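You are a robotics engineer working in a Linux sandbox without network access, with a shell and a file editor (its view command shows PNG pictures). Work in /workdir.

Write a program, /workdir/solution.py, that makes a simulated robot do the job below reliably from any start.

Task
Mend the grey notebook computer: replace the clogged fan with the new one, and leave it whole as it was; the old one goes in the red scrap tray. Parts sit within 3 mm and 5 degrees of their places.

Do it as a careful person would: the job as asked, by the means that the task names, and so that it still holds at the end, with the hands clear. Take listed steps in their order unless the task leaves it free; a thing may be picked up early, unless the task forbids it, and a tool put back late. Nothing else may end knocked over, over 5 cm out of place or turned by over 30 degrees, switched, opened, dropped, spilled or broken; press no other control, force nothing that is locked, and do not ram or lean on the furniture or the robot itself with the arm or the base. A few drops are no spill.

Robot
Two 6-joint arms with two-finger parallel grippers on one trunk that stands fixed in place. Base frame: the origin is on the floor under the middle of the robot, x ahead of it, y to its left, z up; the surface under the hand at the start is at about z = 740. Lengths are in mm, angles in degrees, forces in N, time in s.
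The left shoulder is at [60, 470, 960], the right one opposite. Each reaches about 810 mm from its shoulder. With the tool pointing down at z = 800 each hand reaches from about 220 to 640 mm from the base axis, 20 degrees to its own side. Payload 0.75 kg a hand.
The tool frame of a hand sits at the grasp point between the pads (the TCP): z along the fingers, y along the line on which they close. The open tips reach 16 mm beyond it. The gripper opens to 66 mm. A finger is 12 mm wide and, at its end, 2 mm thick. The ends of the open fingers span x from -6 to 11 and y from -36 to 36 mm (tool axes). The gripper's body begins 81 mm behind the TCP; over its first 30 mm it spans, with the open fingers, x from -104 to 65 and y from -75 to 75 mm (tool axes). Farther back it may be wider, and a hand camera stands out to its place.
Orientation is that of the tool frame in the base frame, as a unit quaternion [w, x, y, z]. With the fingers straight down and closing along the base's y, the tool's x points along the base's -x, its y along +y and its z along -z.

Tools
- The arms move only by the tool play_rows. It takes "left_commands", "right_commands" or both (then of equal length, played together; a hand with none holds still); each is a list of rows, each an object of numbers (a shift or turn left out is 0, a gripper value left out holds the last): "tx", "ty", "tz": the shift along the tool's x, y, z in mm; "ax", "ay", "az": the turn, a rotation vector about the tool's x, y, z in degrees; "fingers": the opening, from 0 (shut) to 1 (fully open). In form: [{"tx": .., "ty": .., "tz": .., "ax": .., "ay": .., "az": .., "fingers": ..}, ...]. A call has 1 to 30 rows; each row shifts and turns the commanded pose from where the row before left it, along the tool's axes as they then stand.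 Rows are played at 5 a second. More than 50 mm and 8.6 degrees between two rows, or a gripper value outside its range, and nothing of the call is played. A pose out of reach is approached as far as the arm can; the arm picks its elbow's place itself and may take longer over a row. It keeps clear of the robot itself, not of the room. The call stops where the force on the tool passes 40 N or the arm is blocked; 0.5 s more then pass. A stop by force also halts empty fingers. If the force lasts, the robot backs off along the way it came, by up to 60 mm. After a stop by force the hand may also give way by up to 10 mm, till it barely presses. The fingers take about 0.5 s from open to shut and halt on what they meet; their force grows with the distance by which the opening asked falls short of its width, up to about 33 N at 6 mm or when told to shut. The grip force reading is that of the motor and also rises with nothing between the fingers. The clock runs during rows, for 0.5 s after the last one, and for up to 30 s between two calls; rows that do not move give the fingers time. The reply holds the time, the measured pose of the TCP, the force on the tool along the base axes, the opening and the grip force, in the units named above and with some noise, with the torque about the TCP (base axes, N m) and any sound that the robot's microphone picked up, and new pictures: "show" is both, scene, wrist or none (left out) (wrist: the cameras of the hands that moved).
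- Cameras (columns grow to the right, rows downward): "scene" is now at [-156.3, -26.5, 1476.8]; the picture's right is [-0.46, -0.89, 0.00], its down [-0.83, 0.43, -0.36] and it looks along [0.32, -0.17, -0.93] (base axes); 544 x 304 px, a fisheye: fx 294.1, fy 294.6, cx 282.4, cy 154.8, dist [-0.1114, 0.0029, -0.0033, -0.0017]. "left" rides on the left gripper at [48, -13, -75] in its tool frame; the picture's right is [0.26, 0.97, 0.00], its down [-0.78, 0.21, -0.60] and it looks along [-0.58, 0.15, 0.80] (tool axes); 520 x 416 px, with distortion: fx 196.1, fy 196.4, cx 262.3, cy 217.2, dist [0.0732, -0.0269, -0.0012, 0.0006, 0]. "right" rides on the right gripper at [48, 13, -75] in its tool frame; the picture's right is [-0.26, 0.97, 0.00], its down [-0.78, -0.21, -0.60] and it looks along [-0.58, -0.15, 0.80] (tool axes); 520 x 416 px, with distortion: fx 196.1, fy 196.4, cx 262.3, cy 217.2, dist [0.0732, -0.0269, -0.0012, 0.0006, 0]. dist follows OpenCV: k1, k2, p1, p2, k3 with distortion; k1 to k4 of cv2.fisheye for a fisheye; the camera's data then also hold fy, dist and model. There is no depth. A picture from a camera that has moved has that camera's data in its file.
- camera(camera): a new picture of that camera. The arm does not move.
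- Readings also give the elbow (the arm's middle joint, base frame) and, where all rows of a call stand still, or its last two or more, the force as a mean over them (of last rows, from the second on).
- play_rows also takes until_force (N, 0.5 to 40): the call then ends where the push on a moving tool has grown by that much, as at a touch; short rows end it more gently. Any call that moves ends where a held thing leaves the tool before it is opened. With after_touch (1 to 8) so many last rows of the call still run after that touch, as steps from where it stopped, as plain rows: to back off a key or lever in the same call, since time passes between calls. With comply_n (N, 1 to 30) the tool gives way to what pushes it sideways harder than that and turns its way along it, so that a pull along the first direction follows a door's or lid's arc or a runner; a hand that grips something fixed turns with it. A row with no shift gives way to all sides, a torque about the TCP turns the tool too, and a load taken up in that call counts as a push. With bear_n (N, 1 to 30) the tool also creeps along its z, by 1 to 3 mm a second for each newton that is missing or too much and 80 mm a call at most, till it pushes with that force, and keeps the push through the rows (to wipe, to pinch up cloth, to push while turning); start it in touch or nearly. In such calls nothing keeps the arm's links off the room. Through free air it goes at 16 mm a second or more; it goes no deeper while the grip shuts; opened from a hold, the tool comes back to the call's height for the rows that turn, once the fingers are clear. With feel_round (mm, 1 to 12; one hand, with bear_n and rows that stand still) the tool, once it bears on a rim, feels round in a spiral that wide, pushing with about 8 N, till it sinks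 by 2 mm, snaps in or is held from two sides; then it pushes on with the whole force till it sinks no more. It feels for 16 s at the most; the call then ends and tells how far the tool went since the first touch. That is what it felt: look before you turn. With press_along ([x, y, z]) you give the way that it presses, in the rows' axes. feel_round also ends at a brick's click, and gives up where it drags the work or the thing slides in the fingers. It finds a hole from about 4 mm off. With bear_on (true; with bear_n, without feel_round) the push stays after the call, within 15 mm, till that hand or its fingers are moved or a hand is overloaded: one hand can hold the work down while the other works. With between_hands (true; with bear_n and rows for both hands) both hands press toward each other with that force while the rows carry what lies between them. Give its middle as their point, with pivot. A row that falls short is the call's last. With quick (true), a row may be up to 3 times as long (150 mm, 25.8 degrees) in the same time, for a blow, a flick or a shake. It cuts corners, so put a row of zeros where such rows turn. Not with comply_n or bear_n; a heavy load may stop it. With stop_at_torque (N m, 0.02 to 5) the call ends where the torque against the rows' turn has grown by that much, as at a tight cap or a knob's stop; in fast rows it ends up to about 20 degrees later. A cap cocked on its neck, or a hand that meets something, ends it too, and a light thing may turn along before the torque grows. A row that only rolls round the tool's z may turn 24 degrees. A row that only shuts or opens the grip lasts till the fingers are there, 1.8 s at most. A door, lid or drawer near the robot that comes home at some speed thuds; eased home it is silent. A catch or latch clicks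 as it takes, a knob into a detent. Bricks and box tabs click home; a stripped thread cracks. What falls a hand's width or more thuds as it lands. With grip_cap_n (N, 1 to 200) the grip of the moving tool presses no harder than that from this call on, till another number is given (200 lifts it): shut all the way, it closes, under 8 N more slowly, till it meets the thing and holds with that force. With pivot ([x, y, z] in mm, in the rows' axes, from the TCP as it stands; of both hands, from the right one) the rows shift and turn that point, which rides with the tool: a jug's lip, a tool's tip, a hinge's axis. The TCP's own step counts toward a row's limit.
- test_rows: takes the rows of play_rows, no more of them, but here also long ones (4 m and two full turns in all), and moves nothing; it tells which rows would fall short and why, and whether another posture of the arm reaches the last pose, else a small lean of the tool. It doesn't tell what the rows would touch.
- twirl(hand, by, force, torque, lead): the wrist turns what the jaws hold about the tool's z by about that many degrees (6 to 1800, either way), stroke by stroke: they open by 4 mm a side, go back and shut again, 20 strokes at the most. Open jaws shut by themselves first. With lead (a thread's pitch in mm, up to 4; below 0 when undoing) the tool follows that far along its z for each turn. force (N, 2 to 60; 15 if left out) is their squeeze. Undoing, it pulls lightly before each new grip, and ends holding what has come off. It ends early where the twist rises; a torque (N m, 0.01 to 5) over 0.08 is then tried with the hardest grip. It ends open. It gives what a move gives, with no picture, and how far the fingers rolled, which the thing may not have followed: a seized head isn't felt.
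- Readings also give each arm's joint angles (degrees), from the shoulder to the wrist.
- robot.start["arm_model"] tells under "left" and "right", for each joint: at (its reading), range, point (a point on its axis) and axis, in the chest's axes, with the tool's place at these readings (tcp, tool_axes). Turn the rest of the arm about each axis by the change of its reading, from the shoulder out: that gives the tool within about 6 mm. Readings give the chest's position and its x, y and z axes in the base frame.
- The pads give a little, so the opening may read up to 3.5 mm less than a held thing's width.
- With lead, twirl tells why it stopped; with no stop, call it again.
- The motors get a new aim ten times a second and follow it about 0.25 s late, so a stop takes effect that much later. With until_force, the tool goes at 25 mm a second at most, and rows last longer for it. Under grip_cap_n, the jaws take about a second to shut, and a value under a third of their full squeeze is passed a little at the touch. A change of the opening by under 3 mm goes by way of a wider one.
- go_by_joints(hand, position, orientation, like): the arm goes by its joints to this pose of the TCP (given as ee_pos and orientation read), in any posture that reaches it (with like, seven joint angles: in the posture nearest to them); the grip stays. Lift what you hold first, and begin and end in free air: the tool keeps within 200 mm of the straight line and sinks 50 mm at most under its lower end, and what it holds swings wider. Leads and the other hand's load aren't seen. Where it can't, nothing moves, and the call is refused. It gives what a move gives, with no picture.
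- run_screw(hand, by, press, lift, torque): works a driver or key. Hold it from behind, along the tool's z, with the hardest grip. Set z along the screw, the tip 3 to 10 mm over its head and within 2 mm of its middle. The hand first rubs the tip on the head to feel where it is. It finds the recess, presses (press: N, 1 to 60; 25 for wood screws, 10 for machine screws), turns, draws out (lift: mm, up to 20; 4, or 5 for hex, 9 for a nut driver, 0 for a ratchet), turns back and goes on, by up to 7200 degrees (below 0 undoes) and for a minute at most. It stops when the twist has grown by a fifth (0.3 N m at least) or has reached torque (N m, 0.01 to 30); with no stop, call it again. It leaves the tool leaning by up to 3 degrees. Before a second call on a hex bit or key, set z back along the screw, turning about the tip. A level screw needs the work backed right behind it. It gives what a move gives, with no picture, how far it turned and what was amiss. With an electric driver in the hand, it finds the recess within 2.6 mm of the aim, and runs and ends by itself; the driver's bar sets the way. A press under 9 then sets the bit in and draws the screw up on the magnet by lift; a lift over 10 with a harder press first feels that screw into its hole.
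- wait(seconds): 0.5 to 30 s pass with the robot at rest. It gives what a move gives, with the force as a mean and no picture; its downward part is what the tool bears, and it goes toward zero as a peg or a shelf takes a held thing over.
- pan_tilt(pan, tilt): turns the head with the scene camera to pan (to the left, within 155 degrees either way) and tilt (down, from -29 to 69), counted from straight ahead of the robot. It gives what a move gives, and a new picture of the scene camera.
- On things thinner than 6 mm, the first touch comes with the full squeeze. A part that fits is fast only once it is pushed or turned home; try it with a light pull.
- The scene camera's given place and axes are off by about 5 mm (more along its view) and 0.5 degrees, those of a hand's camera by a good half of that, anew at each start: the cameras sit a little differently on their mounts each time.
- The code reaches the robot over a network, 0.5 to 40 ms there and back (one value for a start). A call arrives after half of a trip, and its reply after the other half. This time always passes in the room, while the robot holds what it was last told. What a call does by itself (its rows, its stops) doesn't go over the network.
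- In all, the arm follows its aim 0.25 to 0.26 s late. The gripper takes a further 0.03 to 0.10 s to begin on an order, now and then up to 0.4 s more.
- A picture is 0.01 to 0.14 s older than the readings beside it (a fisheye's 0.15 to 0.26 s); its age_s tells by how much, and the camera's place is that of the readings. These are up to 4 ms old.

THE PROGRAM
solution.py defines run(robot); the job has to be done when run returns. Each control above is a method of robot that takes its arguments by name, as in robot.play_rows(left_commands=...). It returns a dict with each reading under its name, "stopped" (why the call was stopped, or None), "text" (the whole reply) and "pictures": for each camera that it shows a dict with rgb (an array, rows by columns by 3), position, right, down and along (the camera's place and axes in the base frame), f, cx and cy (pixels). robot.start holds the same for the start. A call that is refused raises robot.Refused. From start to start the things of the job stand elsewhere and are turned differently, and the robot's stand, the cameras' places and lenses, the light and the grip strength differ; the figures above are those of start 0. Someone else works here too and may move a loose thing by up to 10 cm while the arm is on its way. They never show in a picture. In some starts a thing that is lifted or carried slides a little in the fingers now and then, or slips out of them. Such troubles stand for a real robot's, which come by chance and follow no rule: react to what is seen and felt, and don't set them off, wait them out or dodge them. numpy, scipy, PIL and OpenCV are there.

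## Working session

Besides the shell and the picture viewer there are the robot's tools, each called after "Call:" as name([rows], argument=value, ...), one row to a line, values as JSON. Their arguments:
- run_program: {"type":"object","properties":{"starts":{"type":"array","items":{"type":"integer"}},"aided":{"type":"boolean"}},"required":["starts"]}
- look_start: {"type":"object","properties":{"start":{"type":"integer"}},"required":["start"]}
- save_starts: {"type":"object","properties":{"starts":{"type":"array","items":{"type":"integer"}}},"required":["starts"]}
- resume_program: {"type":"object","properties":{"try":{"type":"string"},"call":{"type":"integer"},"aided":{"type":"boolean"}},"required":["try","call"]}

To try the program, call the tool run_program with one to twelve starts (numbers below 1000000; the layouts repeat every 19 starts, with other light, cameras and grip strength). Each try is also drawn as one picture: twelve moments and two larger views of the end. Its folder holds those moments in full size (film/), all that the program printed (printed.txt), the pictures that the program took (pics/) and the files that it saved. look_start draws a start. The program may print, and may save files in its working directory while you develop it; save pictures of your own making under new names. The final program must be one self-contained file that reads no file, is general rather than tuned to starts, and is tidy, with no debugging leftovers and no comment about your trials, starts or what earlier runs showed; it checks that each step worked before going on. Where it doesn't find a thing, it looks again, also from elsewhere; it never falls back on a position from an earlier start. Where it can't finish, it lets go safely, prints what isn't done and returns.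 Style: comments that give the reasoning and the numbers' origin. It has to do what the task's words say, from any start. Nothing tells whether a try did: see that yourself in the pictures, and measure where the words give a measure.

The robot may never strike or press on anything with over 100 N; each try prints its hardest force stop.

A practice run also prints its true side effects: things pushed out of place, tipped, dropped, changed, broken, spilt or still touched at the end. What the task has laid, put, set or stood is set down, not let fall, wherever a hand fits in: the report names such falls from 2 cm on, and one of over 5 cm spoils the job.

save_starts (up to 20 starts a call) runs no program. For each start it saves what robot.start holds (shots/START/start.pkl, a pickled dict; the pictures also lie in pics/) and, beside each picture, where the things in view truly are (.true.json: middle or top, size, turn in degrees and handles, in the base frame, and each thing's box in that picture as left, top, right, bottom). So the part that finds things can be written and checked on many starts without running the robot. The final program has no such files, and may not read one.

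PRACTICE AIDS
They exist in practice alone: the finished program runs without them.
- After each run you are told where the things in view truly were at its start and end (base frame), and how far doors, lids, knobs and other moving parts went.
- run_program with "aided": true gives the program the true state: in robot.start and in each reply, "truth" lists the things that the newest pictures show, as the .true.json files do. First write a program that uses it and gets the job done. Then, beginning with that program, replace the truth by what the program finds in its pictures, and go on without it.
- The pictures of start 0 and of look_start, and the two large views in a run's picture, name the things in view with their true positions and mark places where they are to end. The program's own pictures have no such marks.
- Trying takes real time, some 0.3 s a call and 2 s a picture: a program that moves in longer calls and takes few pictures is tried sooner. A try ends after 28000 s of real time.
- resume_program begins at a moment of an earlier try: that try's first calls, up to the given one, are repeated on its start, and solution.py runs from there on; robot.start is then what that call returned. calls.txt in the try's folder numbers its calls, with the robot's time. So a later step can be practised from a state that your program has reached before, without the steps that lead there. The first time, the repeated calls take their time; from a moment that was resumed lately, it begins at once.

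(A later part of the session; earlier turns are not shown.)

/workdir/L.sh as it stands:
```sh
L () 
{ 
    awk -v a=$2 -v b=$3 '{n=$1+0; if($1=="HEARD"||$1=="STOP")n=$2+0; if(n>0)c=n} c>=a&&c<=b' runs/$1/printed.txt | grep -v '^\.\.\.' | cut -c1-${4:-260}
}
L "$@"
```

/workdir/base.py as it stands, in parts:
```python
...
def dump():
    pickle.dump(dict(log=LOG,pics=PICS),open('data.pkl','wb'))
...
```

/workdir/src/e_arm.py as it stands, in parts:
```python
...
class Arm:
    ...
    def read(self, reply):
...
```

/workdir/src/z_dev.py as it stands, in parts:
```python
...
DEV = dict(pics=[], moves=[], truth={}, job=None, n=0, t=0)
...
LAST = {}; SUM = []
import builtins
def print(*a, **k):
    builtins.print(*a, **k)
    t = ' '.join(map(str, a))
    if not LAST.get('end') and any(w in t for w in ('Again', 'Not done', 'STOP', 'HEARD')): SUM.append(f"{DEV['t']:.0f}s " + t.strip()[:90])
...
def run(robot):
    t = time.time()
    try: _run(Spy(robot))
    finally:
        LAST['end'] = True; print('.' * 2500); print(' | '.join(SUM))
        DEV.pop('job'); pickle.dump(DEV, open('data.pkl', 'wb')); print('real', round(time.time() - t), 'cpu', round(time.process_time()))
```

```bash
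cd /workdir; sed -n 1,250p src/f_job.py
```

```text
# ------------------------------------------------------------------ the job

TRAVEL = 835.0  # for empty fingers: 45 mm over the highest thing on the bench
CARRY = 798.0   # for a carried part's base: 11 mm over the notebook's tall foot
TRIES = 8


def apart(a, b):
    """How far two poses lie apart, seen from above."""
    return length(a[:2, 3] - b[:2, 3])


def level(pose, height):
    return flat(pose[0, 3], pose[1, 3], height, yaw_of(pose))


class Job:
    def __init__(self, robot):
        self.robot = robot
        self.left, self.right = self.arms = Arm(robot, 'left'), Arm(robot, 'right')
        self.notebook, self.notebook_shape = None, notebook_shape()
        self.scene = None  # the newest overview
        self.hatch = Part('service hatch', hatch_shape(), (106, 134, 13), 180, width=12, opening=34,
                          tip_height=4.5, yaws=(90, -90), seat=BAY @ shift(z=-3), lead=3,
                          rim=Shape().box(-53, 53, -67, 67, 3, 1, plane=GREEN, drop=3))
        self.clamp = Part('fan clamp', clamp_shape(), (12, 78, 10), 180, width=10, opening=32,
                          tip_height=2.5, yaws=(90, -90), seat=shift(27, -75, -14), lead=6)
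        fan = dict(size=(54, 78, 11), alike=360, width=54, opening=66, tip_height=2.5,
                   yaws=(0, 180, 90, -90), seat=shift(43, -75, -25), lead=17)
        # The clogged fan is covered with dust. The new one is darker than all it lies on, with a white hub.
        self.old_fan = Part('clogged fan', fan_shape(-1, TAN), **fan)
        self.new_fan = Part('new fan', fan_shape(1, GREY).arc(0, 0, 10.5, 7.2, -1, every=2), **fan)
        self.tray = Thing('scrap tray', Shape().box(-60, 60, -70, 70, 28, -1, plane=RED, every=5, drop=28),
                          (120, 140, 28), 180)
        self.things = self.hatch, self.clamp, self.old_fan, self.new_fan, self.tray

    # -------------------------------------------------------------- seeing

    def fit_mount(self, arm, picture):
        """Find how the camera really sits on the hand, from the fingers that it sees."""
        view = View(picture)
        fit = search(view, finger_shape(arm.width), lambda d: inv(step(d) @ MOUNTS[arm.side]),
                     (3, 3, 4, 0.3, 0.3, 0.3), view.free, grid(span(9, 3), span(6, 2), span(9, 3), *[[0]] * 3))
        arm.mount = step(fit.values) @ MOUNTS[arm.side]
        return fit.share > 0.85

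    def picture(self, camera):
        return self.robot.camera(camera=camera)['pictures'][camera]

    def look(self, arm, spread=0.5):
        """Take a hand's picture. The notebook in it shows where the hand truly is; view.sure tells
        whether it did. spread is by how many degrees the joints' offsets may have changed."""
        view = View(self.picture(arm.side))
        view.free = view.cover(inv(arm.mount), finger_solids(arm.width), 2)
        free = view.cover(inv(arm.pose @ arm.mount), [apply(thing.pose, thing.corners)
                                                      for thing in self.things if thing.pose is not None])

        def pose_of(d):
            return inv(tool_pose(arm.sign, arm.q + arm.offsets + d) @ arm.mount) @ self.notebook

        fit = refine(view, self.notebook_shape, pose_of, [spread] * 6, free)
        if fit.count >= 40 and (fit.share < 0.8 or spread > 1):
            trials = np.random.default_rng(0).normal(size=(3000, 6)) * [0.6, 0.3, 0.3, 1, 0.8, 1] * spread
            fit = search(view, self.notebook_shape, pose_of, [spread] * 6, free, trials)
        view.sure = fit.count >= 40 and fit.share > 0.65
        if view.sure:
            arm.offsets = arm.offsets + fit.values
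        view.pose = arm.pose @ arm.mount
        return view

    def overview(self):
        """Take the scene camera's picture, with both arms out of its way."""
        for arm in self.arms:
            self.park(arm)
        self.scene = View(self.picture('scene'))
        if self.notebook is not None:
            self.align_scene()

    def align_scene(self):
        """Correct the scene camera's pose by the notebook."""
        view = self.scene
        fit = search(view, self.notebook_shape, lambda d: inv(view.pose @ step(d)) @ self.notebook,
                     (6, 6, 9, 0.6, 0.6, 0.6), view.free, grid(span(16, 4), span(16, 4), *[[0]] * 4))
        view.pose = view.pose @ step(fit.values)

    def best_fit(self, view, shape, poses, spread):
        """The best fit that starts from one of these poses, and the pose that it ends at."""
        best = Fit(None, 0, 0.0), None
        for pose in poses:
            fit = refine(view, shape, lambda d: inv(view.pose) @ pose @ step(d), spread, view.free,
                         reaches=(6, 4, 3, 2, 2))
            if fit.merit > best[0].merit:
                best = fit, pose @ step(fit.values)
        return best

    def survey(self):
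        """Find the notebook, and how far each arm's joints are off their readings."""
        self.robot.pan_tilt(pan=0, tilt=52)  # the head comes to rest while the arms move aside
        for arm in self.arms:
            known = self.fit_mount(arm, self.robot.start['pictures'][arm.side])
            arm.jump(self.rest(arm))
            for yaw in (0, 40, -40):
                if not known:
                    arm.move(self.rest(arm) @ turn(z=yaw))
                    known = self.fit_mount(arm, self.picture(arm.side))
        self.overview()
        shape = self.notebook_shape.plus(self.hatch.shape, self.hatch.seat)
        poses = scan(self.scene, shape, self.scene.free, (400, 50, TOP), 300, 3)
        fit, pose = self.best_fit(self.scene, shape, poses, (5, 5, 0.01, 0.01, 0.01, 5))
        if fit.share < 0.4:  # the scene camera does not resolve the slots
            raise Trouble('the notebook is not in sight')
        self.notebook = first = level(pose, TOP)
        self.hatch.pose = first @ self.hatch.seat
        seen = []
        for arm, x, y, yaw in ((self.right, -50, -190, 90), (self.right, -40, -130, 20),
                               (self.left, -40, 100, 0), (self.left, -20, -60, 70)):
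            self.go_over(arm, arm.within_reach(first @ flat(x, y, 110, yaw) @ DOWN))
            if self.look(arm, spread=2).sure:
                seen.append((arm, arm.q, inv(arm.pose) @ first))
        if {arm for arm, _, _ in seen} != set(self.arms):
            raise Trouble('a hand camera does not find the notebook')

        # The scene camera's error has gone into the offsets, where it would mislead the arms far
        # from the notebook. So share it out: the shoulders and elbows read truer than the wrists.
        def misses(x):
            offsets = dict(zip(self.arms, (x[:6], x[6:12])))
            notebook = first @ flat(x[12], x[13], 0, x[14])
            return np.r_[x / ([1, 0.4, 0.5, 2, 1.5, 2.5] * 2 + [8, 8, 0.7]), np.ravel([
                six_of(inv(notebook) @ tool_pose(arm.sign, q + offsets[arm]) @ pose) / [2, 2, 2, 0.4, 0.4, 0.4]
                for arm, q, pose in seen])]

        x = least_squares(misses, np.zeros(15)).x
        self.left.offsets, self.right.offsets = x[:6], x[6:12]
        self.notebook = first @ flat(x[12], x[13], 0, x[14])
        for part in (self.hatch, self.clamp, self.old_fan):
            part.pose = self.notebook @ part.seat
        self.align_scene()

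    def see(self, view, thing, radius):
        """Find a thing in a hand's picture, within radius of where it was. It may lie askew."""
        poses = [thing.pose, *scan(view, thing.sought, view.free, thing.pose[:3, 3], radius, 6)]
        fit, pose = self.best_fit(view, thing.shape, poses, (5, 5, 5, 3, 3, 10))
        if fit.share < 0.55 or fit.count < 0.3 * len(thing.shape.table):
            return False
        # Hatch and clamp look the same either way round, but are to go back as they were.
        thing.pose = pose @ turn(z=thing.alike * round(yaw_of(inv(pose) @ thing.pose) / thing.alike))
        thing.not_at = []
        return True

    def sight(self, view, thing, middle, radius, share):
        """Pick a thing out from afar, on the bench or on or in the notebook."""
        poses = [pose for height in (TABLE, TOP - 25, TOP)
                 for pose in scan(view, thing.sought, view.free, (*middle, height), radius, 8)
                 if all(apart(pose, other) > 30 for other in thing.not_at)
                 and abs(self.ground(pose[:3, 3]) - height) < 7]
        fit, pose = self.best_fit(view, thing.sought, poses, (5, 5, 2, 2, 2, 10))
        if fit.share < share or fit.count < 0.6 * len(thing.sought.table):
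            return False
        thing.pose = pose
        return True

    def seek(self, thing):
        """Look for a thing all over the bench: in the newest overview, then with the hands' cameras."""
        if self.sight(self.scene, thing, (400, 50), 480, 0.55 + 0.1 * len(thing.not_at)):
            return
        for x, y in ((300, -130), (300, 130), (300, -330), (300, 330), (430, -130), (430, 130), (300, 530)):
            arm = self.left if y > 0 else self.right
            self.go_over(arm, arm.within_reach(shift(x, y, 930) @ DOWN))
            if self.sight(self.look(arm), thing, (x - 20, y), 180, 0.7):
                return
        raise Trouble(f'the {thing.name} is not in sight')

    def find(self, thing):
        """See a thing from close by, with the nearer hand; if it has gone, seek it."""
        for _ in range(4):
            x, y, _ = thing.pose[:3, 3]
            z = self.ground([x, y, 0])
            thing.pose = level(thing.pose, min(z + 11, thing.pose[2, 3]))
            arm = self.left if y > (-40 if z > TABLE else 30) else self.right
            for height, radius in ((90, 60), (170, 130)):
                self.go_over(arm, arm.within_reach(shift(max(x, 265), y, z + height) @ DOWN))
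                if self.see(self.look(arm), thing, radius):
                    return
            thing.not_at.append(thing.pose)
            self.overview()
            self.seek(thing)
        raise Trouble(f'the {thing.name} is not in sight')

    def see_held(self, arm, view):
        """Measure how the part sits in the hand. The pads keep it midway between them and square
        to them, but it can slide along them and swing about the line on which they close."""
        part, held = arm.part, arm.held

        def held_at(d):
            return shift(*TIP) @ step(d) @ shift(*-TIP) @ held

        fit = search(view, part.shape, lambda d: inv(arm.mount) @ held_at(d), (5, 1, 4, 1, 5, 1.5), view.free,
                     grid(span(24, 2), [0], span(6, 2), [0], span(24, 4), [0]))
        if fit.share < 0.55:
            return False
        arm.held = held_at(fit.values)
        part.pose = arm.pose @ arm.held
        return True

    # -------------------------------------------------------------- choosing places and grips

    def ground(self, points, without=None):
        """The height of what lies under these points; with a part given, other loose things count."""
        points = np.asarray(points, float)

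        def inside(pose, x, y):
            return (np.abs(apply(inv(pose), points)[..., :2]) < (x, y)).all(-1)

        height = np.where(inside(self.notebook, 122, 175), TOP, TABLE)
        height = np.where(inside(self.notebook @ BAY, 48, 62), TOP - 25, height)
        if without:
            wall = inside(self.tray.pose, 62, 72) & ~inside(self.tray.pose, 54, 64)
            height = np.where(wall, TABLE + 28, height)
            for part in self.things[:4]:
                if part is not without and part.pose[2, 3] < without.pose[2, 3] + 5:
                    top = part.pose[2, 3] + part.size[2]
                    height = np.maximum(height, inside(part.pose, *part.size[:2] / 2) * top)
        return height

    def cramped(self, part, pose):
        """How deep the open hand, at this pose and up to 3 mm beside it, would reach into things."""
        end, middle = np.split(finger_solids(part.opening + 6)[0], 2)
        finger = np.vstack(np.linspace(end, middle, 12))
        body = grid((-104, 65), (-75, 0, 75), [-70])  # with the camera, 11 mm proud of it
        points = apply(pose, np.vstack([finger, finger * [1, -1, 1], body]))
        return max(0.0, np.max(self.ground(points, part) - points[:, 2]))

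    def grips(self, arm, part, start, goal):
        """The grips by which this arm can take the part from start to goal, with their costs."""
        yaws, leans = part.yaws, (0, 10, -10, 20, -20, 30, -30)
        if part.alike == 360 and any(apart(pose, self.notebook @ part.seat) < 8 and pose[2, 3] < TOP - 15
                                     for pose in (start, goal)):
            # In its seat a fan has the heat sink at its outlet and the pins close beside the
            # fingers, and the camera must see its ears.
            yaws, leans = yaws[:1], leans[:3]
        found = []
        for yaw in yaws:
            for lean in leans:
                grip = part.grip(yaw, lean)
                cost = sum(arm.strain(pose @ grip) for pose in (start, goal))
                if cost < np.inf:
                    cost += 3 * sum(self.cramped(part, pose @ grip) for pose in (start, goal))
                    found.append((cost + abs(lean) / 10 + 0.5 * (yaw != yaws[0]), grip))
```

```bash
cd /workdir; sed -n 250,480p src/f_job.py; cat t10.py; ls runs; ls runs/014_* | head -30
```

```text
                    found.append((cost + abs(lean) / 10 + 0.5 * (yaw != yaws[0]), grip))
        return sorted(found, key=lambda option: option[0])

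    def choose_grip(self, arm, part, goal, most=7.0):
        for cost, grip in self.grips(arm, part, part.pose, goal)[:10]:
            if cost < most:
                self.park(self.other(arm))
                if arm.allowed(part.pose @ grip) and arm.allowed(goal @ grip):
                    return grip
        return None

    def room(self, part):
        """A grid of points on the bench, and how far each is from anything but this part."""
        view = self.scene
        points = grid(np.arange(150, 650, 5), np.arange(-450, 750, 5), [TABLE])
        at = view.pixels(apply(inv(view.pose), points))
        green = sample(view.planes[GREEN], at) / (sample(view.level, at) + 1)
        # The mat is most of the bench. The robot's stand hides it up to about x = 250.
        free = (green > np.percentile(green, 75) / 2) | (points[:, 0] < 255)
        free |= np.linalg.norm(points - part.pose[:3, 3], axis=1) < length(part.size) / 2 + 10
        free &= self.ground(points, part) == TABLE
        return points, 5 * distance_transform_edt(free.reshape(100, -1)).ravel()

    def parking(self, part):
        """Where to lay a part that goes back later: on the bench, near the notebook's left end,
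        and far enough from the shoulder for the hand to stand upright."""
        points, room = self.room(part)
        wish = apply(self.notebook, [0, 250, 0])
        cost = np.linalg.norm(points - wish, axis=1) + 10 * np.maximum(0, length(part.size) / 2 + 25 - room)
        x, y, _ = points[np.argmin(cost + 1e4 * (points[:, 0] < 350))]
        return flat(x, y, TABLE, yaw_of(self.notebook))

    def relay(self, part, taker, goal):
        """An arm, its grip and a place at which it can lay the part down for taker to bring to goal.

        Both arms reach only a narrow strip along y = 0, which the notebook may cover; then the
        place is on the notebook's battery, beside the bay."""
        self.overview()
        points, room = self.room(part)
        # The open fingers reach 51 mm from the middle at the height of the notebook's edge.
        places = [p for p in points[(room > max(58, length(part.size) / 2)) & (points[:, 0] >= 265)]]
        places += [apply(self.notebook, [-60, y, 0]) for y in range(-125, 0, 5)]
        shoulders = SHOULDER[:2] * [[1, 1], [1, -1]]
        places.sort(key=lambda p: max(545, np.linalg.norm(p[:2] - shoulders, axis=1).max())
                    + abs(p[0] - 290) / 10 + abs(p[1]) / 20 + (p[2] - TABLE) / 4)
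        spaced = []
        for place in places:
            if len(spaced) < 4 and all(length(place - other) > 20 for other in spaced):
                spaced.append(place)
        options = []
        for rank, place in enumerate(spaced):
            for yaw in (0, 30, -30, 60, -60, 90, -90):
                pose = flat(*place, yaw_of(self.notebook) + yaw)
                onward = self.grips(taker, part, pose, goal)
                for arm in self.arms:
                    there = self.grips(arm, part, part.pose, pose) if onward else []
                    if there:
                        cost = there[0][0] + onward[0][0] + rank / 4 + abs(yaw) / 90
                        options.append((cost, arm, pose, onward[0][1]))
        for _, arm, pose, onward in sorted(options, key=lambda option: option[0])[:16]:
            grip = self.choose_grip(arm, part, pose, most=30) if taker.allowed(pose @ onward) else None
            if grip is not None:
                return arm, grip, pose
        raise Trouble(f'no hand can take the {part.name} where it lies')

    # -------------------------------------------------------------- handling

    def other(self, arm):
        return self.right if arm is self.left else self.left

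    def rest(self, arm):
        return shift(360, 470 * arm.sign, 960) @ DOWN

    def park(self, arm):
        if apart(arm.pose, self.rest(arm)) > 30:
            arm.rise(TRAVEL)
            arm.steer(self.rest(arm), pace=40)

    def go_over(self, arm, pose, opening=66):
        """Bring an empty hand to a pose from above, with the other arm out of the way."""
        self.park(self.other(arm))
        if apart(arm.pose, pose) > 25 or abs(yaw_of(inv(arm.pose) @ pose)) > 15:
            arm.rise(TRAVEL)
            up = max(0, TRAVEL - apply(pose, TIP)[2])
            arm.steer(arm.within_reach(shift(z=up) @ pose), pace=40, opening=opening)
        if length(arm.pose[:3, 3] - pose[:3, 3]) > 10 or abs(arm.width - opening) > 3:
            arm.steer(pose, opening=opening)

    def take(self, arm, part, grip):
        """Grip the part and lift it off its pins or out of its catches."""
        for height, radius in ((60, 40), (20, 12)):
            before = part.pose
            self.go_over(arm, shift(z=height) @ before @ grip, part.opening)
            if not self.see(self.look(arm), part, radius):
                raise Trouble(f'the {part.name} is not where it was')
            if apart(before, part.pose) > radius or abs(yaw_of(inv(before) @ part.pose)) > 15:
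                raise Trouble(f'the {part.name} has moved')
        # A tilt of a few degrees is the fit's own error.
        pose = part.pose if tilt_of(part.pose) > 6 else level(part.pose, part.pose[2, 3])
        arm.move(shift(z=12) @ pose @ grip, within=1.5)
        if arm.lower(pose @ grip, stride=3.5) and arm.pose[2, 3] > (pose @ grip)[2, 3] + 3:
            raise Trouble(f'the fingers met something over the {part.name}')
        high = arm.pose[2, 3] - (pose @ grip)[2, 3]
        arm.fingers(0)
        if abs(arm.width + 1 - part.width) > 3:  # the pads give by about 1 mm
            arm.fingers(part.opening)
            raise Trouble(f'the grip on the {part.name} failed')
        arm.part, arm.held, part.slipped = part, inv(shift(z=high) @ grip), False
        arm.rise(apply(arm.pose, TIP)[2] + part.lead + 6, pace=5)

    def carry(self, arm, goal, height=CARRY):
        """Carry the held part low over the bench until it is above goal."""
        if arm.part.pose[2, 3] < CARRY - 4:
            arm.move(level(arm.part.pose, CARRY) @ inv(arm.held))
        arm.steer(level(goal, height) @ inv(arm.held))

    def let_go(self, arm):
        part, arm.part = arm.part, None
        arm.relax()
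        arm.fingers(part.opening)
        arm.rise(apply(arm.pose, TIP)[2] + part.size[2] + 12, pace=8)

    def set_down(self, arm, goal):
        """Feel the held part down onto a level place, let go, and see that it lies there."""
        part = arm.part
        arm.move(shift(z=12) @ goal @ inv(arm.held))
        arm.lower(goal @ inv(arm.held), depth=15)
        self.let_go(arm)
        if not self.see(self.look(arm), part, 20) or apart(part.pose, goal) > 20 or tilt_of(part.pose) > 8:
            raise Trouble(f'the {part.name} does not lie where it was put')

    def lay(self, arm, goal):
        self.carry(arm, goal)
        self.see_held(arm, self.look(arm))
        self.set_down(arm, goal)

    def lay_in_tray(self, arm):
        yaw = yaw_of(self.notebook)
        self.carry(arm, self.in_tray(yaw), TABLE + 46)  # 18 mm over its rim
        view = self.look(arm)
        self.see_held(arm, view)
        view.free = view.cover(inv(arm.mount) @ arm.held, [arm.part.corners])
        if not self.see(view, self.tray, 130):
            raise Trouble('the tray is not where it was')
        self.carry(arm, self.in_tray(yaw), TABLE + 46)
        self.set_down(arm, self.in_tray(yaw))

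    def in_tray(self, yaw):
        return flat(*self.tray.pose[:2, 3], TABLE + 4, yaw)

    def seat(self, arm):
        """Lower the held part into its place in the notebook, and press a catch home."""
        part = arm.part
        goal = self.notebook @ part.seat
        catch = part is not self.new_fan
        self.carry(arm, goal)
        self.see_held(arm, self.look(arm))
        # Pins and rim leave 1 mm of play all round, so further tries are spaced by about that.
        for x, y in ((0, 0), (0, 0), (1.2, 0), (-1.2, 0), (0, 1.2), (0, -1.2)):
            arm.move(shift(z=part.lead + 9) @ goal @ inv(arm.held))
            if not self.see_held(arm, self.look(arm)):
                raise Trouble(f'the {part.name} is not where it should be in the hand')
            end = shift(x, y) @ goal @ inv(arm.held)
            arm.move(shift(z=part.lead + 5) @ end, within=0.7)
            arm.latched = False
            arm.lower(end, depth=6, push=7, stride=1.5, guided=part.lead - 1)
            for _ in range(8):
                if catch and not arm.latched and arm.force < 24 and part.pose[2, 3] < goal[2, 3] + 2.5:
                    arm.press(4)
            if arm.latched if catch else part.pose[2, 3] < goal[2, 3] + 2.5:
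                break
            arm.relax()
        else:
            raise Trouble(f'the {part.name} does not go into its place')
        self.let_go(arm)
        seen = self.see(self.look(arm), part, 12)
        miss = six_of(inv(goal) @ part.pose)
        if not seen or length(miss[:2]) > 2.5 or abs(miss[2]) > 3 or abs(miss[5]) > 4 or catch > arm.latched:
            raise Trouble(f'the {part.name} does not sit fast in its place')

    # -------------------------------------------------------------- the steps

    def bring(self, part, arm, goal, finish):
        """Have this arm take the part for goal and finish; the other arm fetches it if need be."""
        lost = False
        for _ in range(TRIES):
            try:
                if lost:
                    self.find(part)
                lost = False
                grip = self.choose_grip(arm, part, goal)
                if grip is None:
                    fetcher, grip, place = self.relay(part, arm, goal)
                    self.take(fetcher, part, grip)
                    self.lay(fetcher, place)
                    continue
                self.take(arm, part, grip)
                return finish(arm)
            except Trouble as trouble:
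                print('Again:', trouble)
                self.free_hands()
                lost = True
        raise Trouble(f'the {part.name} could not be moved')

    def free_hands(self):
        for arm in self.arms:
            if arm.part:
                arm.lower(arm.pose, depth=90)
                self.let_go(arm)

    def mend(self):
        self.survey()
        self.seek(self.new_fan)
        self.seek(self.tray)
        for part in (self.hatch, self.clamp):
            place = self.parking(part)
            self.bring(part, self.left, place, lambda arm: self.lay(arm, place))
        self.bring(self.old_fan, self.right, self.in_tray(0), self.lay_in_tray)
        for part in (self.new_fan, self.clamp, self.hatch):
            self.bring(part, self.left, self.notebook @ part.seat, self.seat)
        for arm in self.arms:
            self.park(arm)


def run(robot):
    job = Job(robot)
    try:
        job.mend()
    except Trouble as trouble:
        print('Not done:', trouble)
        job.free_hands()
from dv2 import *
import sys
exec(open('src/d_things.py').read())
SH={'service hatch':hatch_shape(),'fan clamp':clamp_shape(),'clogged fan':fan_shape(-1,TAN),'new fan':fan_shape(1,GREY).arc(0,0,10.5,7.2,-1,every=2),'scrap tray':Shape().box(-60, 60, -70, 70, 28, -1, plane=RED, every=8, drop=28)}
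NB=notebook_shape()
def show(run,i,s=1.2,crop=None):
    P=pics(run)[i]; v=View(P['lens']); sg=1 if P['side']=='left' else -1
    v.pose=tool_pose(sg,P['q']+P['off'])@P['mount']; v.free=v.cover(inv(P['mount']),finger_solids(P['w']),2)
    free=v.cover(inv(v.pose),[apply(p,grid((-.5,.5),(-.5,.5),(0,1))*SZ[k]) for k,p in P['things'].items() if p is not None])
    items=[(NB,inv(v.pose)@P['nb'],free)]
    if 'seen' in P: items.append((SH[P['seen'][0]],inv(v.pose)@P['seen'][1]))
    c=None
    if crop: c=(v.pixels(apply(inv(v.pose)@P['seen'][1],[0,0,5.])),crop)
    return draw(v,items,s,txt=f"{run} #{i} n{P['n']}",crop=c)
SZ={'service hatch':(106,134,13),'fan clamp':(12,78,10),'clogged fan':(54,78,11),'new fan':(54,78,11),'scrap tray':(120,140,28)}
if __name__=='__main__':
    a=sys.argv[1:]; s=float(a[0]); crop=int(a[1]); ims=[]
    for x in a[2:]:
        if '_' in x: run=x
        else: ims.append(show(run,int(x),s,crop or None))
    tile(ims,3 if len(ims)!=4 else 2,'pics/v.png')
002_start1
003_start0
004_start0
004_start1
005_start0
006_start0
007_start0
008_start0
009_start1
009_start12
009_start15
009_start17
009_start2
009_start4
009_start6
009_start7
010_start6
011_start6
012_start0
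013_start0
013_start2
013_start6
014_start1
014_start11
014_start12
014_start13
014_start15
014_start16
014_start18
014_start3
014_start4
014_start5
014_start8
014_start9
runs/014_start1:
calls.txt
data.pkl
film
film.png
pics
printed.txt
solution.py

runs/014_start11:
calls.txt
data.pkl
film
film.png
pics
printed.txt
solution.py

runs/014_start12:
calls.txt
data.pkl
film
film.png
pics
printed.txt
solution.py

runs/014_start13:
calls.txt
data.pkl
```

```bash
cd /workdir; cat dv2.py; for s in 1 3 4 5 8 9 11 12 13 15 16 18; do echo "== $s"; tail -n 2 runs/014_start$s/printed.txt | cut -c1-1500; done
```

```text
import pickle,glob,json,time
for f in sorted(glob.glob('/workdir/src/[abc]_*.py')): exec(open(f).read())
np.set_printoptions(precision=2,suppress=True,linewidth=200)
def T(p,R):
    M=np.eye(4); M[:3,:3]=R; M[:3,3]=p; return M
def save(f,im): cv2.imwrite(f,im[:,:,::-1])
def tile(ims,cols,f):
    ims=list(ims)
    while len(ims)%cols: ims.append(np.zeros_like(ims[0]))
    save(f,np.vstack([np.hstack(ims[i:i+cols]) for i in range(0,len(ims),cols)]))
def draw(view,items,s=1.,free=None,txt='',crop=None,gamma=.75):
    im=(255*(view.lens['rgb']/255.)**gamma).astype(np.uint8)
    if free is not None: im[free==0]=im[free==0]*[1,.7,.7]+[0,0,0]
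    im=cv2.resize(im,None,fx=s,fy=s,interpolation=cv2.INTER_CUBIC)
    for it in items:
        shape,pose=it[:2]; fr=it[2] if len(it)>2 else (view.free if free is None else free)
        pts,at,n,se,pl=shape.seen(view,pose,fr)
        if len(pts)==0: continue
        off,found=find_edges(view,at,n,se,pl,2)
        for a,o,f in zip(at,off,found):
            cv2.circle(im,tuple(np.round(((a+.5)*s-.5)*16).astype(int)),16 if s>1.5 else 10,(0,255,0) if f and abs(o)<1.2 else (255,0,0),-1,cv2.LINE_AA,4)
    if crop is not None:
        (x,y),h=crop; x=int(np.clip(x*s-h,0,im.shape[1]-2*h)); y=int(np.clip(y*s-h,0,im.shape[0]-2*h)); im=im[y:y+2*h,x:x+2*h].copy()
    cv2.putText(im,txt,(3,14),0,.45,(255,255,0),1,cv2.LINE_AA)
    return im
def pics(run): return pickle.load(open(f'/workdir/runs/{run}/data.pkl','rb'))['pics']
CAL=['009_start%d'%s for s in (1,2,4,7,12,15,17)]
def tru(P,name):
    for x in P['truth']:
        if x['name']==name and 'centre' in x: return x
== 1
81s HEARD 26 pop | 118s HEARD 56 pop | 348s HEARD 241 snap | 391s HEARD 276 snap
real 944 cpu 111
== 3
80s HEARD 26 pop | 116s HEARD 55 pop | 333s HEARD 234 snap | 379s HEARD 272 snap
real 906 cpu 106
== 4
80s HEARD 25 pop | 117s HEARD 55 pop | 197s Again: the clogged fan is not where it was | 268s Again: the new fan is not where it was | 297s Again: the new fan is not where it was | 313s Again: the new fan is not where it was | 331s Again: the new fan is not where it was | 459s HEARD 310 snap | 501s HEARD 345 snap
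real 1073 cpu 142
== 5
80s HEARD 26 pop | 116s HEARD 56 pop | 241s Again: the new fan is not where it was | 382s HEARD 274 snap | 425s HEARD 310 snap
real 973 cpu 119
== 8
80s HEARD 25 pop | 116s HEARD 55 pop | 303s HEARD 209 snap | 304s HEARD 210 pop | 307s Again: the fan clamp does not sit fast in its place | 345s HEARD 245 snap | 346s HEARD 246 pop | 349s Again: the fan clamp does not sit fast in its place | 385s HEARD 280 snap | 458s HEARD 347 snap | 461s HEARD 351 pop | 465s Again: the service hatch does not sit fast in its place | 507s HEARD 385 snap | 511s HEARD 390 pop | 515s Again: the service hatch does not sit fast in its place | 570s HEARD 439 snap
real 1239 cpu 131
== 9
80s HEARD 25 pop | 113s HEARD 53 pop | 350s HEARD 242 snap | 351s HEARD 243 pop | 354s Again: the fan clamp does not sit fast in its place | 387s HEARD 274 snap | 435s HEARD 311 snap
real 1018 cpu 117
== 11
80s HEARD 25 pop | 118s HEARD 56 pop | 355s HEARD 246 snap | 357s HEARD 248 pop | 360s Again: the fan clamp does not sit fast in its place | 381s HEARD 266 snap | 382s HEARD 267 pop | 395s HEARD 281 snap | 397s HEARD 283 pop | 400s Again: the fan clamp does not sit fast in its place | 434s HEARD 315 snap | 487s HEARD 356 snap
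real 1075 cpu 123
== 12
80s HEARD 25 pop | 116s HEARD 55 pop | 328s Again: the left arm fell short | 425s HEARD 327 snap | 472s HEARD 366 snap
real 1043 cpu 116
== 13
79s HEARD 24 pop | 116s HEARD 55 pop | 396s HEARD 296 snap | 399s HEARD 299 pop | 402s Again: the fan clamp does not sit fast in its place | 422s HEARD 316 snap | 424s HEARD 317 pop | 438s HEARD 333 snap | 460s Again: the service hatch is not where it was | 507s HEARD 381 snap
real 1136 cpu 126
== 15
81s HEARD 25 pop | 119s HEARD 56 pop | 292s Again: the new fan is not where it was | 358s Again: the new fan does not sit fast in its place | 366s Again: the new fan has moved | 374s Again: no hand can take the new fan where it lies | 387s Again: the new fan has moved | 430s Again: the new fan does not sit fast in its place | 514s HEARD 396 snap | 556s HEARD 432 snap
real 1193 cpu 126
== 16
82s HEARD 28 pop | 119s HEARD 57 pop | 366s HEARD 248 snap | 369s HEARD 251 pop | 373s Again: the fan clamp does not sit fast in its place | 412s HEARD 287 snap | 464s HEARD 327 snap
real 1050 cpu 118
== 18
82s HEARD 27 pop | 118s HEARD 57 pop | 198s Again: the clogged fan is not where it was | 342s Again: the left arm fell short | 369s Again: the fingers met something over the new fan | 379s Again: the fingers met something over the new fan | 386s Again: the fingers met something over the new fan | 396s Again: the fingers met something over the new fan | 408s Again: the fingers met something over the new fan | 427s Again: the grip on the new fan failed | 427s Not done: the new fan could not be moved
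real 973 cpu 118
```

View /workdir/runs/014_start1/film.png

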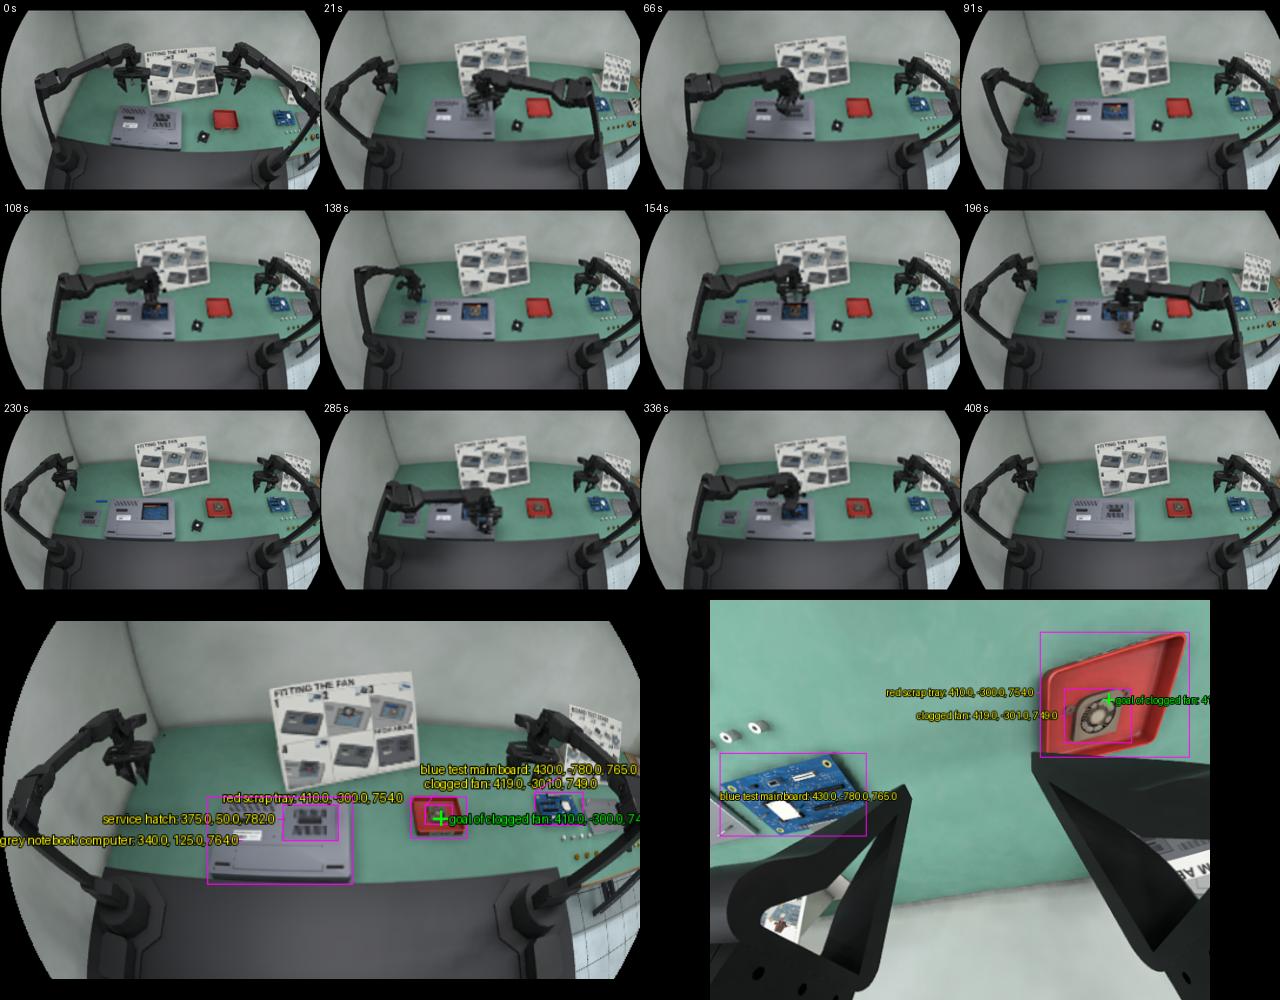

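```bash
cd /workdir; python - <<'E'
import re
s=open('src/z_dev.py').read()
s=s.replace("""def print(*a, **k):
    builtins.print(*a, **k)
""","""LOG = []
def print(*a, **k):
    LOG.append(' '.join(map(str, a)))
""")
s=s.replace("""        LAST['end'] = True; print('.' * 2500); print(' | '.join(SUM))
        DEV.pop('job'); pickle.dump(DEV, open('data.pkl', 'wb')); print('real', round(time.time() - t), 'cpu', round(time.process_time()))""",
"""        LAST['end'] = True; builtins.print(' | '.join(SUM).replace('HEARD ', '')[:1500]); open('log.txt', 'w').write('\\n'.join(LOG) + '\\n')
        DEV.pop('job'); pickle.dump(DEV, open('data.pkl', 'wb'))""")
open('src/z_dev.py','w').write(s)
s=open('L.sh').read()
s=s.replace("runs/$1/printed.txt","$( [ -f runs/$1/log.txt ] && echo runs/$1/log.txt || echo runs/$1/printed.txt )")
open('L.sh','w').write(s)
E
./L.sh 014_start11 236 356 330
```

```text
 237   346s  look#32 left [417.9 155.1 797.7] share 0.99 n 114 sure [-0.75  0.04  0.04  0.35  0.36  0.57]
 237   346s   held True fan clamp share 0.97 n 36 [ 0.   0.  -0.3 -0.2 -0.2  0. ] [est-true [-0.2  0.  -1. ] yaw 0.0 tilt 0.1/2 true(nb) [ 27. -75.   9.]]
   HEARD 246 snap
 247   356s    press [417.9 155.3 779.9] [-2.7  2.7 10.3]
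 247   356s   lower left True end [-0.2  0.2 -0.8] rot [ 0.   0.3 -0.4] | (-0.1 0.4 10.8 2) (0.3 -0.1 9.1 1) (0.6 0.1 7.3 2) (-0.9 0.0 4.9 2) (-0.8 0.2 4.0 3) (-0.3 0.7 2.5 2) (-0.4 0.5 1.9 2) (-0.3 0.4 0.5 2) (-0.2 0.2 -0.6 6) (-0.2 0.2 -0.8 10)
   HEARD 248 pop
 248   357s    relax [418.  155.4 780.1] [-2.7  2.7 10.3] [-1.7  0.1  1.9]
 249   358s   fingers left 32 -> 31.6
 251   360s  look#33 left [418.5 155.7 802.1] share 1.00 n 206 sure [-0.72  0.1  -0.07  0.34  0.53  0.58]
 251   360s   see fan clamp True share 0.98 n 62 [est-true [-0.2  0.3 -0. ] yaw -0.2 tilt 2.2/0 true(nb) [ 27. -75.  -9.]]
Again: the fan clamp does not sit fast in its place
 254   367s  look#34 left [418.1 150.1 851.9] share 1.00 n 239 sure [-0.79  0.23 -0.29  0.48  0.58  0.41]
 254   367s   see fan clamp True share 1.00 n 62 [est-true [0.8 0.3 0. ] yaw 0.0 tilt 0.1/0 true(nb) [ 27. -75.  -9.]]
 256   367s TAKE left fan clamp at [418.5 150.5 764.   -0.    0.    0.2] grip yaw -90 lean 0
 258   372s  look#35 left [418.6 146.6 850.4] share 1.00 n 162 sure [-0.69  0.45 -0.65  0.63  0.95  0.38]
 258   372s   see fan clamp True share 0.98 n 62 [est-true [ 0.4 -0.4 -0.5] yaw -0.5 tilt 1.8/0 true(nb) [ 27. -75.  -9.]]
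 260   374s  look#36 left [418.9 146.  804.2] share 1.00 n 88 sure [-0.68  0.4  -0.7   0.45  1.14  0.6 ]
 260   374s   see fan clamp True share 1.00 n 62 [est-true [ 0.4 -0.5 -0.6] yaw -0.5 tilt 2.1/0 true(nb) [ 27. -75.  -9.]]
 265   379s   lower left False end [-1.1  0.6 -1.4] rot [0.1 0.1 0.1] | (0.4 -0.1 12.1 3) (-0.2 -0.3 8.1 2) (-0.1 -0.3 4.9 1) (0.0 -0.7 1.8 2) (-1.1 0.6 -1.4 2)
   HEARD 266 snap
 266   381s   fingers left 0 -> 8.9
   HEARD 267 pop
 267   382s SEAT fan clamp
 270   384s  look#37 left [417.5 145.2 816. ] share 0.97 n 123 sure [-0.59  0.45 -0.67  0.38  1.05  0.63]
 270   384s   held True fan clamp share 1.00 n 36 [-0.3 -0.2 -1.5  0.4  0.5 -0.5] [est-true [-0.3 -0.5  0.4] yaw 0.1 tilt 0.6/0 true(nb) [ 27. -76.  27.]]
 272   386s  look#38 left [418.1 145.9 796.5] share 0.96 n 101 sure [-0.62  0.35 -0.58  0.25  1.03  0.6 ]
 272   386s   held True fan clamp share 0.97 n 36 [-0.  -0.1 -0.6  0.3 -0.   0. ] [est-true [0.2 0.2 0.4] yaw 0.2 tilt 0.4/0 true(nb) [ 27. -76.   8.]]
   HEARD 281 snap
 282   396s    press [417.6 146.4 780.2] [ 0.5 -0.2 11.4]
 282   396s   lower left True end [-0.1 -0.3  1.1] rot [-0.2 -0.2 -0.3] | (0.3 0.5 11.3 2) (0.2 0.7 10.8 2) (-0.4 1.4 9.0 0) (0.4 -0.2 7.0 1) (-0.3 0.5 4.6 1) (-0.3 0.4 4.1 2) (-0.4 0.4 2.5 3) (-0.3 0.4 2.0 3) (-0.2 -0.2 1.2 7) (-0.1 -0.3 1.1 11)
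   HEARD 283 pop
 283   397s    relax [417.7 146.4 781.9] [ 0.5 -0.2 11.4] [-6.4  2.9  0.4]
 284   399s   fingers left 32 -> 31.8
 286   400s  look#39 left [419.5 145.6 801.7] share 1.00 n 88 sure [-0.61  0.42 -0.67  0.37  1.01  0.67]
 286   400s   see fan clamp True share 0.98 n 62 [est-true [ 0.3 -0.9 -0.9] yaw -0.6 tilt 1.3/0 true(nb) [ 27. -75.  -7.]]
Again: the fan clamp does not sit fast in its place
 289   407s  look#40 left [419.4 151.4 852.4] share 0.99 n 239 sure [-0.82  0.37 -0.6   0.6   0.95  0.39]
 289   407s   see fan clamp True share 0.98 n 62 [est-true [ 0.6 -0.2 -0.4] yaw -0.2 tilt 0.3/0 true(nb) [ 27. -75.  -7.]]
 291   407s TAKE left fan clamp at [418.2 150.2 765.6   0.2   0.2  -0. ] grip yaw -90 lean 0
 293   412s  look#41 left [418.  143.9 851.3] share 1.00 n 162 sure [-0.74  0.53 -0.8   0.63  1.11  0.24]
 293   412s   see fan clamp True share 0.98 n 62 [est-true [ 0.5 -0.6 -1.2] yaw -0.7 tilt 1.5/0 true(nb) [ 27. -75.  -7.]]
 295   414s  look#42 left [418.8 144.9 805.1] share 1.00 n 90 sure [-0.72  0.51 -0.89  0.57  1.34  0.44]
 295   414s   see fan clamp True share 0.98 n 62 [est-true [ 0.4 -0.7 -0.8] yaw -0.6 tilt 1.6/0 true(nb) [ 27. -75.  -7.]]
 299   418s   lower left False end [-1.1  0.2 -0.8] rot [-0.1 -0.   0.1] | (0.3 0.4 11.1 2) (-0.0 0.8 7.8 2) (-0.3 -0.8 3.7 1) (-1.1 0.2 -0.8 2)
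 300   420s   fingers left 0 -> 8.6
 301   422s SEAT fan clamp
 304   424s  look#43 left [417.5 145.5 816.8] share 0.97 n 122 sure [-0.67  0.49 -0.78  0.41  1.18  0.41]
 304   424s   held True fan clamp share 1.00 n 36 [-0.5 -0.2 -0.7  0.4  0.6 -0.5] [est-true [-0.3 -0.4 -0.2] yaw 0.0 tilt 0.6/0 true(nb) [ 27. -76.  27.]]
 306   425s  look#44 left [418.1 146.9 798.5] share 0.95 n 105 sure [-0.6   0.38 -0.61  0.27  1.    0.72]
 306   425s   held True fan clamp share 0.97 n 36 [-0.  -0.1 -0.4  0.3 -0.2  0.1] [est-true [ 0.4 -0.1  0.9] yaw 0.1 tilt 0.1/1 true(nb) [ 27. -75.   8.]]
   HEARD 315 snap
 316   435s   lower left True end [-0.2 -0.2  0.9] rot [-0.2 -0.1 -0.2] | (-0.2 0.0 10.2 2) (-1.0 0.5 8.0 0) (0.6 -0.7 7.4 1) (-0.1 -1.0 5.8 2) (-0.5 -0.6 4.5 3) (-0.8 -0.4 3.4 3) (-0.5 -0.3 2.2 3) (-0.4 -0.2 1.7 4) (-0.3 -0.2 0.9 5) (-0.2 -0.2 0.9 10)
 317   436s    relax [417.4 146.7 781.7] [-1.1 -0.3  9.9] [ 3.5 -3.9 -1.3]
 318   438s   fingers left 32 -> 31.9
 320   440s  look#45 left [416.3 147.7 801.7] share 1.00 n 91 sure [-0.61  0.43 -0.71  0.38  1.15  0.66]
 320   440s   see fan clamp True share 0.98 n 62 [est-true [ 0.3 -0.8 -0.5] yaw -0.7 tilt 1.4/0 true(nb) [ 27. -75.  -9.]]
 322   440s TAKE left service hatch at [389.7 535.2 738.5  -0.3   0.1   0.5] grip yaw 90 lean 0
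 327   453s  look#46 left [392.5 539.5 820.9] share 0.00 n 0 UNSURE [-0.61  0.43 -0.71  0.38  1.15  0.66]
 327   453s   see service hatch True share 1.00 n 147 [est-true [-0.   3.3 -0.3] yaw 0.3 tilt 0.5/0 true(nb) [  2. 306. -32.]]
 329   456s  look#47 left [390.2 539.4 779.3] share 0.00 n 0 UNSURE [-0.61  0.43 -0.71  0.38  1.15  0.66]
 329   456s   see service hatch True share 0.97 n 133 [est-true [ 0.4  3.7 -0.9] yaw 0.5 tilt 0.7/0 true(nb) [  2. 306. -32.]]
 334   462s   lower left False end [ 0.3 -0.3 -0.8] rot [-0.2 -0.  -0.3] | (0.4 -0.2 12.4 2) (-0.4 -0.9 8.3 2) (0.5 -0.5 5.8 3) (-0.9 1.2 1.4 4) (0.3 -0.3 -0.8 4)
 335   463s   fingers left 0 -> 10.9
 336   465s SEAT service hatch
 339   470s  look#48 left [425.3 157.7 815.6] share 1.00 n 76 sure [-0.83  0.31 -0.37  0.53  0.77  0.44]
 339   470s   held True service hatch share 0.97 n 95 [-0.4  0.1  6.6  0.2 -0.1 -0.1] [est-true [ 0.5  0.9 -0.3] yaw 0.3 tilt 0.5/1 true(nb) [ 34. -72.  18.]]
 341   472s  look#49 left [426.1 153.4 813.3] share 1.00 n 77 sure [-0.76  0.25 -0.32  0.36  0.78  0.49]
 341   472s   held True service hatch share 0.97 n 95 [-0.   0.   0.   0.   0.1 -0. ] [est-true [ 0.3  0.6 -0.5] yaw -0.1 tilt 0.3/1 true(nb) [ 35. -76.  16.]]
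 354   485s   lower left True end [0.4 0.6 0.2] rot [ 0.1 -0.1  0.2] | (0.1 0.9 6.7 -3) (1.3 -0.8 7.3 2) (-0.3 -0.3 5.6 1) (-0.2 -0.4 3.6 2) (0.1 -0.7 3.4 4) (0.1 0.3 1.4 4) (0.3 0.4 1.1 4) (0.3 0.5 0.5 6) (0.4 0.6 0.2 13)
 355   486s    press [426.3 154.5 801.4] [-1.4  3.7 15.5]
   HEARD 356 snap
 356   487s    press [426.  154.8 800.5] [ 0.1  1.8 18.5]
```

```bash
cd /workdir; for s in 12 15 18; do echo == $s; grep -n -B1 "held.*new fan" runs/014_start$s/printed.txt | cut -c1-230; done
```

```text
== 12
83- 159   248s  look#22 right [332.8  -1.5 812.3] share 0.95 n 132 sure [-0.14  0.1   0.17  0.13 -0.36  1.49]
84: 159   248s   held True new fan share 0.93 n 118 [ 0.3 -0.  -0.3  0.2  1.6 -0.2] [est-true [0.1 0.7 1.1] yaw 0.5 tilt 1.8/1 true(nb) [ -63. -126.   21.]]
--
99- 189   285s  look#26 left [438.8  47.  815.9] share 0.97 n 127 sure [-1.53  0.13 -0.52  3.2   1.12 -0.75]
100: 189   285s   held True new fan share 0.89 n 119 [-0.9 -0.   0.1  0.3  0.8  0.1] [est-true [ 0.4  0.8 -0. ] yaw -0.3 tilt 0.9/0 true(nb) [ 44. -78.  25.]]
101- 191   287s  look#27 left [438.3  46.7 799.3] share 0.93 n 105 sure [-1.58  0.29 -0.87  3.33  1.39 -0.9 ]
102: 191   287s   held True new fan share 0.58 n 118 [ 0.4  0.  -2.6  0.2 -6.4 -0.1] [est-true [-0.6  0.6  3. ] yaw 0.1 tilt 6.7/1 true(nb) [ 44. -78.   8.]]
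--
106- 211   306s  look#28 left [438.7  49.  794.4] share 0.92 n 108 sure [-1.54  0.43 -1.09  3.26  1.5  -0.69]
107: 211   306s   held True new fan share 0.68 n 115 [-0.   0.2 -1.4  1.1 -5.7  0.5] [est-true [-0.7  0.3  4. ] yaw -0.7 tilt 5.7/3 true(nb) [ 43. -75.   4.]]
--
112- 230   324s  look#29 left [439.7  47.1 795.1] share 0.93 n 123 sure [-1.49  0.55 -1.35  3.12  1.58 -0.56]
113: 230   324s   held True new fan share 0.58 n 115 [-0.6  0.1 -1.6  0.6 -5.3 -0.6] [est-true [-0.3  0.6  5.9] yaw 0.5 tilt 5.8/6 true(nb) [ 43. -77.   5.]]
--
129- 256   352s  look#33 left [436.7  48.2 813. ] share 0.98 n 124 sure [-1.59  0.29 -0.85  3.36  1.43 -0.96]
130: 256   352s   held True new fan share 0.87 n 119 [-0.8 -0.   0.2  0.2 -0.1  0.1] [est-true [0.1 0.1 0. ] yaw -0.2 tilt 0.3/1 true(nb) [ 42. -76.  23.]]
131- 258   353s  look#34 left [438.9  47.  798.2] share 0.95 n 103 sure [-1.59  0.33 -0.9   3.37  1.47 -0.83]
132: 258   353s   held True new fan share 0.62 n 116 [ 0.3  0.1 -2.5  0.1 -6.8 -0.2] [est-true [-0.4 -0.   2.9] yaw 0.1 tilt 7.1/1 true(nb) [ 44. -77.   8.]]
--
136- 275   369s  look#35 left [441.2  47.1 796.9] share 0.88 n 106 sure [-1.57  0.48 -1.17  3.32  1.55 -0.83]
137: 275   369s   held True new fan share 0.66 n 118 [-0.  -0.1  0.8 -0.2  2.8  0.2] [est-true [ 0.1 -0.   2.2] yaw -0.1 tilt 2.5/5 true(nb) [ 45. -77.   7.]]
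== 15
82- 160   266s  look#22 right [269.4  -3.8 819.3] share 0.90 n 180 sure [-0.58 -0.67  0.71  1.36 -0.74  2.23]
83: 160   266s   held True new fan share 0.97 n 118 [ 1.  -0.1 -0.1  0.5  1.8  0.3] [est-true [-0.9 -0.2  0.4] yaw 0.3 tilt 1.9/1 true(nb) [-177. -128.   28.]]
--
105- 205   331s  look#29 left [485.5  55.1 816.9] share 0.96 n 114 sure [ 0.52  0.06 -0.25 -1.25 -0.6   2.18]
106: 205   331s   held True new fan share 0.91 n 120 [ 0.6  0.  -0.1  0.2  0.8  0.2] [est-true [ 0.8 -0.1 -0.3] yaw 0.0 tilt 1.6/1 true(nb) [ 41. -71.  25.]]
107- 207   334s  look#30 left [486.8  51.6 799.7] share 1.00 n 65 sure [ 0.51  0.04 -0.25 -1.1  -0.6   2.11]
108: 207   334s   held True new fan share 0.76 n 119 [-0.3 -0.1 -0.6  0.1 -3.4 -0.1] [est-true [0.5 0.2 1. ] yaw 0.5 tilt 3.2/1 true(nb) [ 43. -75.   7.]]
--
145- 291   405s  look#42 left [485.5  51.5 817.8] share 0.97 n 113 sure [ 0.5  -0.07  0.01 -1.25 -0.8   2.11]
146: 291   405s   held True new fan share 0.92 n 119 [1.6 0.  0.  0.3 1.4 0.3] [est-true [1.  0.2 0.5] yaw -0.4 tilt 1.5/0 true(nb) [ 40. -75.  24.]]
147- 293   407s  look#43 left [488.4  49.5 801.7] share 1.00 n 66 sure [ 0.46 -0.07 -0.04 -1.1  -0.77  1.94]
148: 293   407s   held True new fan share 0.87 n 119 [-0.2  0.  -0.1  0.1 -1.1  0.1] [est-true [1.3 0.3 0.4] yaw 0.2 tilt 1.0/1 true(nb) [ 43. -77.   8.]]
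--
167- 336   449s  look#48 left [485.7  52.1 817. ] share 0.97 n 111 sure [ 0.52 -0.01 -0.11 -1.22 -0.7   2.13]
168: 336   449s   held True new fan share 0.90 n 119 [0.5 0.  0.1 0.6 1.2 0.7] [est-true [0.5 0.8 0.6] yaw 0.3 tilt 1.1/0 true(nb) [ 42. -75.  26.]]
169- 338   451s  look#49 left [485.5  49.4 799.7] share 1.00 n 69 sure [ 0.48 -0.03 -0.13 -1.11 -0.67  1.99]
170: 338   451s   held True new fan share 0.84 n 119 [-0.3 -0.   0.   0.5 -1.2  0.3] [est-true [0.6 0.2 0.3] yaw -0.6 tilt 1.1/1 true(nb) [ 42. -77.   9.]]
== 18
93- 180   270s  look#25 right [262.2 -14.4 816.3] share 0.97 n 33 UNSURE [-2.04 -0.25  0.11  3.87  2.01 -1.09]
94: 180   270s   held True new fan share 0.82 n 96 [ 1.3 -0.  -0.2  0.3  1.1  0. ] [est-true [-0.1  1.5  0.7] yaw 0.1 tilt 1.4/1 true(nb) [-172. -192.   27.]]
--
109- 216   318s  look#29 left [488.7 100.2 815. ] share 0.98 n 126 sure [ 1.03 -0.34  0.64 -1.65 -1.82  0.02]
110: 216   318s   held True new fan share 0.86 n 118 [-0.6  0.  -0.3  0.8  0.6 -0.1] [est-true [0.  0.4 0.9] yaw 0.0 tilt 1.2/1 true(nb) [ 44. -73.  24.]]
111- 218   320s  look#30 left [489.   97.1 797.8] share 0.97 n 92 sure [ 0.97 -0.17  0.37 -1.58 -1.55  0.09]
112: 218   320s   held True new fan share 0.59 n 116 [ 0.3 -0.  -2.3  0.2 -6.5  0.1] [est-true [-0.1  0.4  3. ] yaw -0.1 tilt 6.5/1 true(nb) [ 44. -76.   7.]]
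--
116- 236   337s  look#31 left [488.9  97.6 792.6] share 0.97 n 99 sure [ 1.03 -0.15  0.26 -1.66 -1.35  0.02]
117: 236   337s   held True new fan share 0.64 n 115 [-0.  -0.  -1.6  0.8 -6.   0.2] [est-true [-0.7  0.1  4.8] yaw -0.3 tilt 6.3/4 true(nb) [ 43. -75.   2.]]
```

```bash
cd /workdir; python t10.py 2 240 014_start12 26 27 28 014_start18 29 30 014_start15 31
```

```text
(no output)
```

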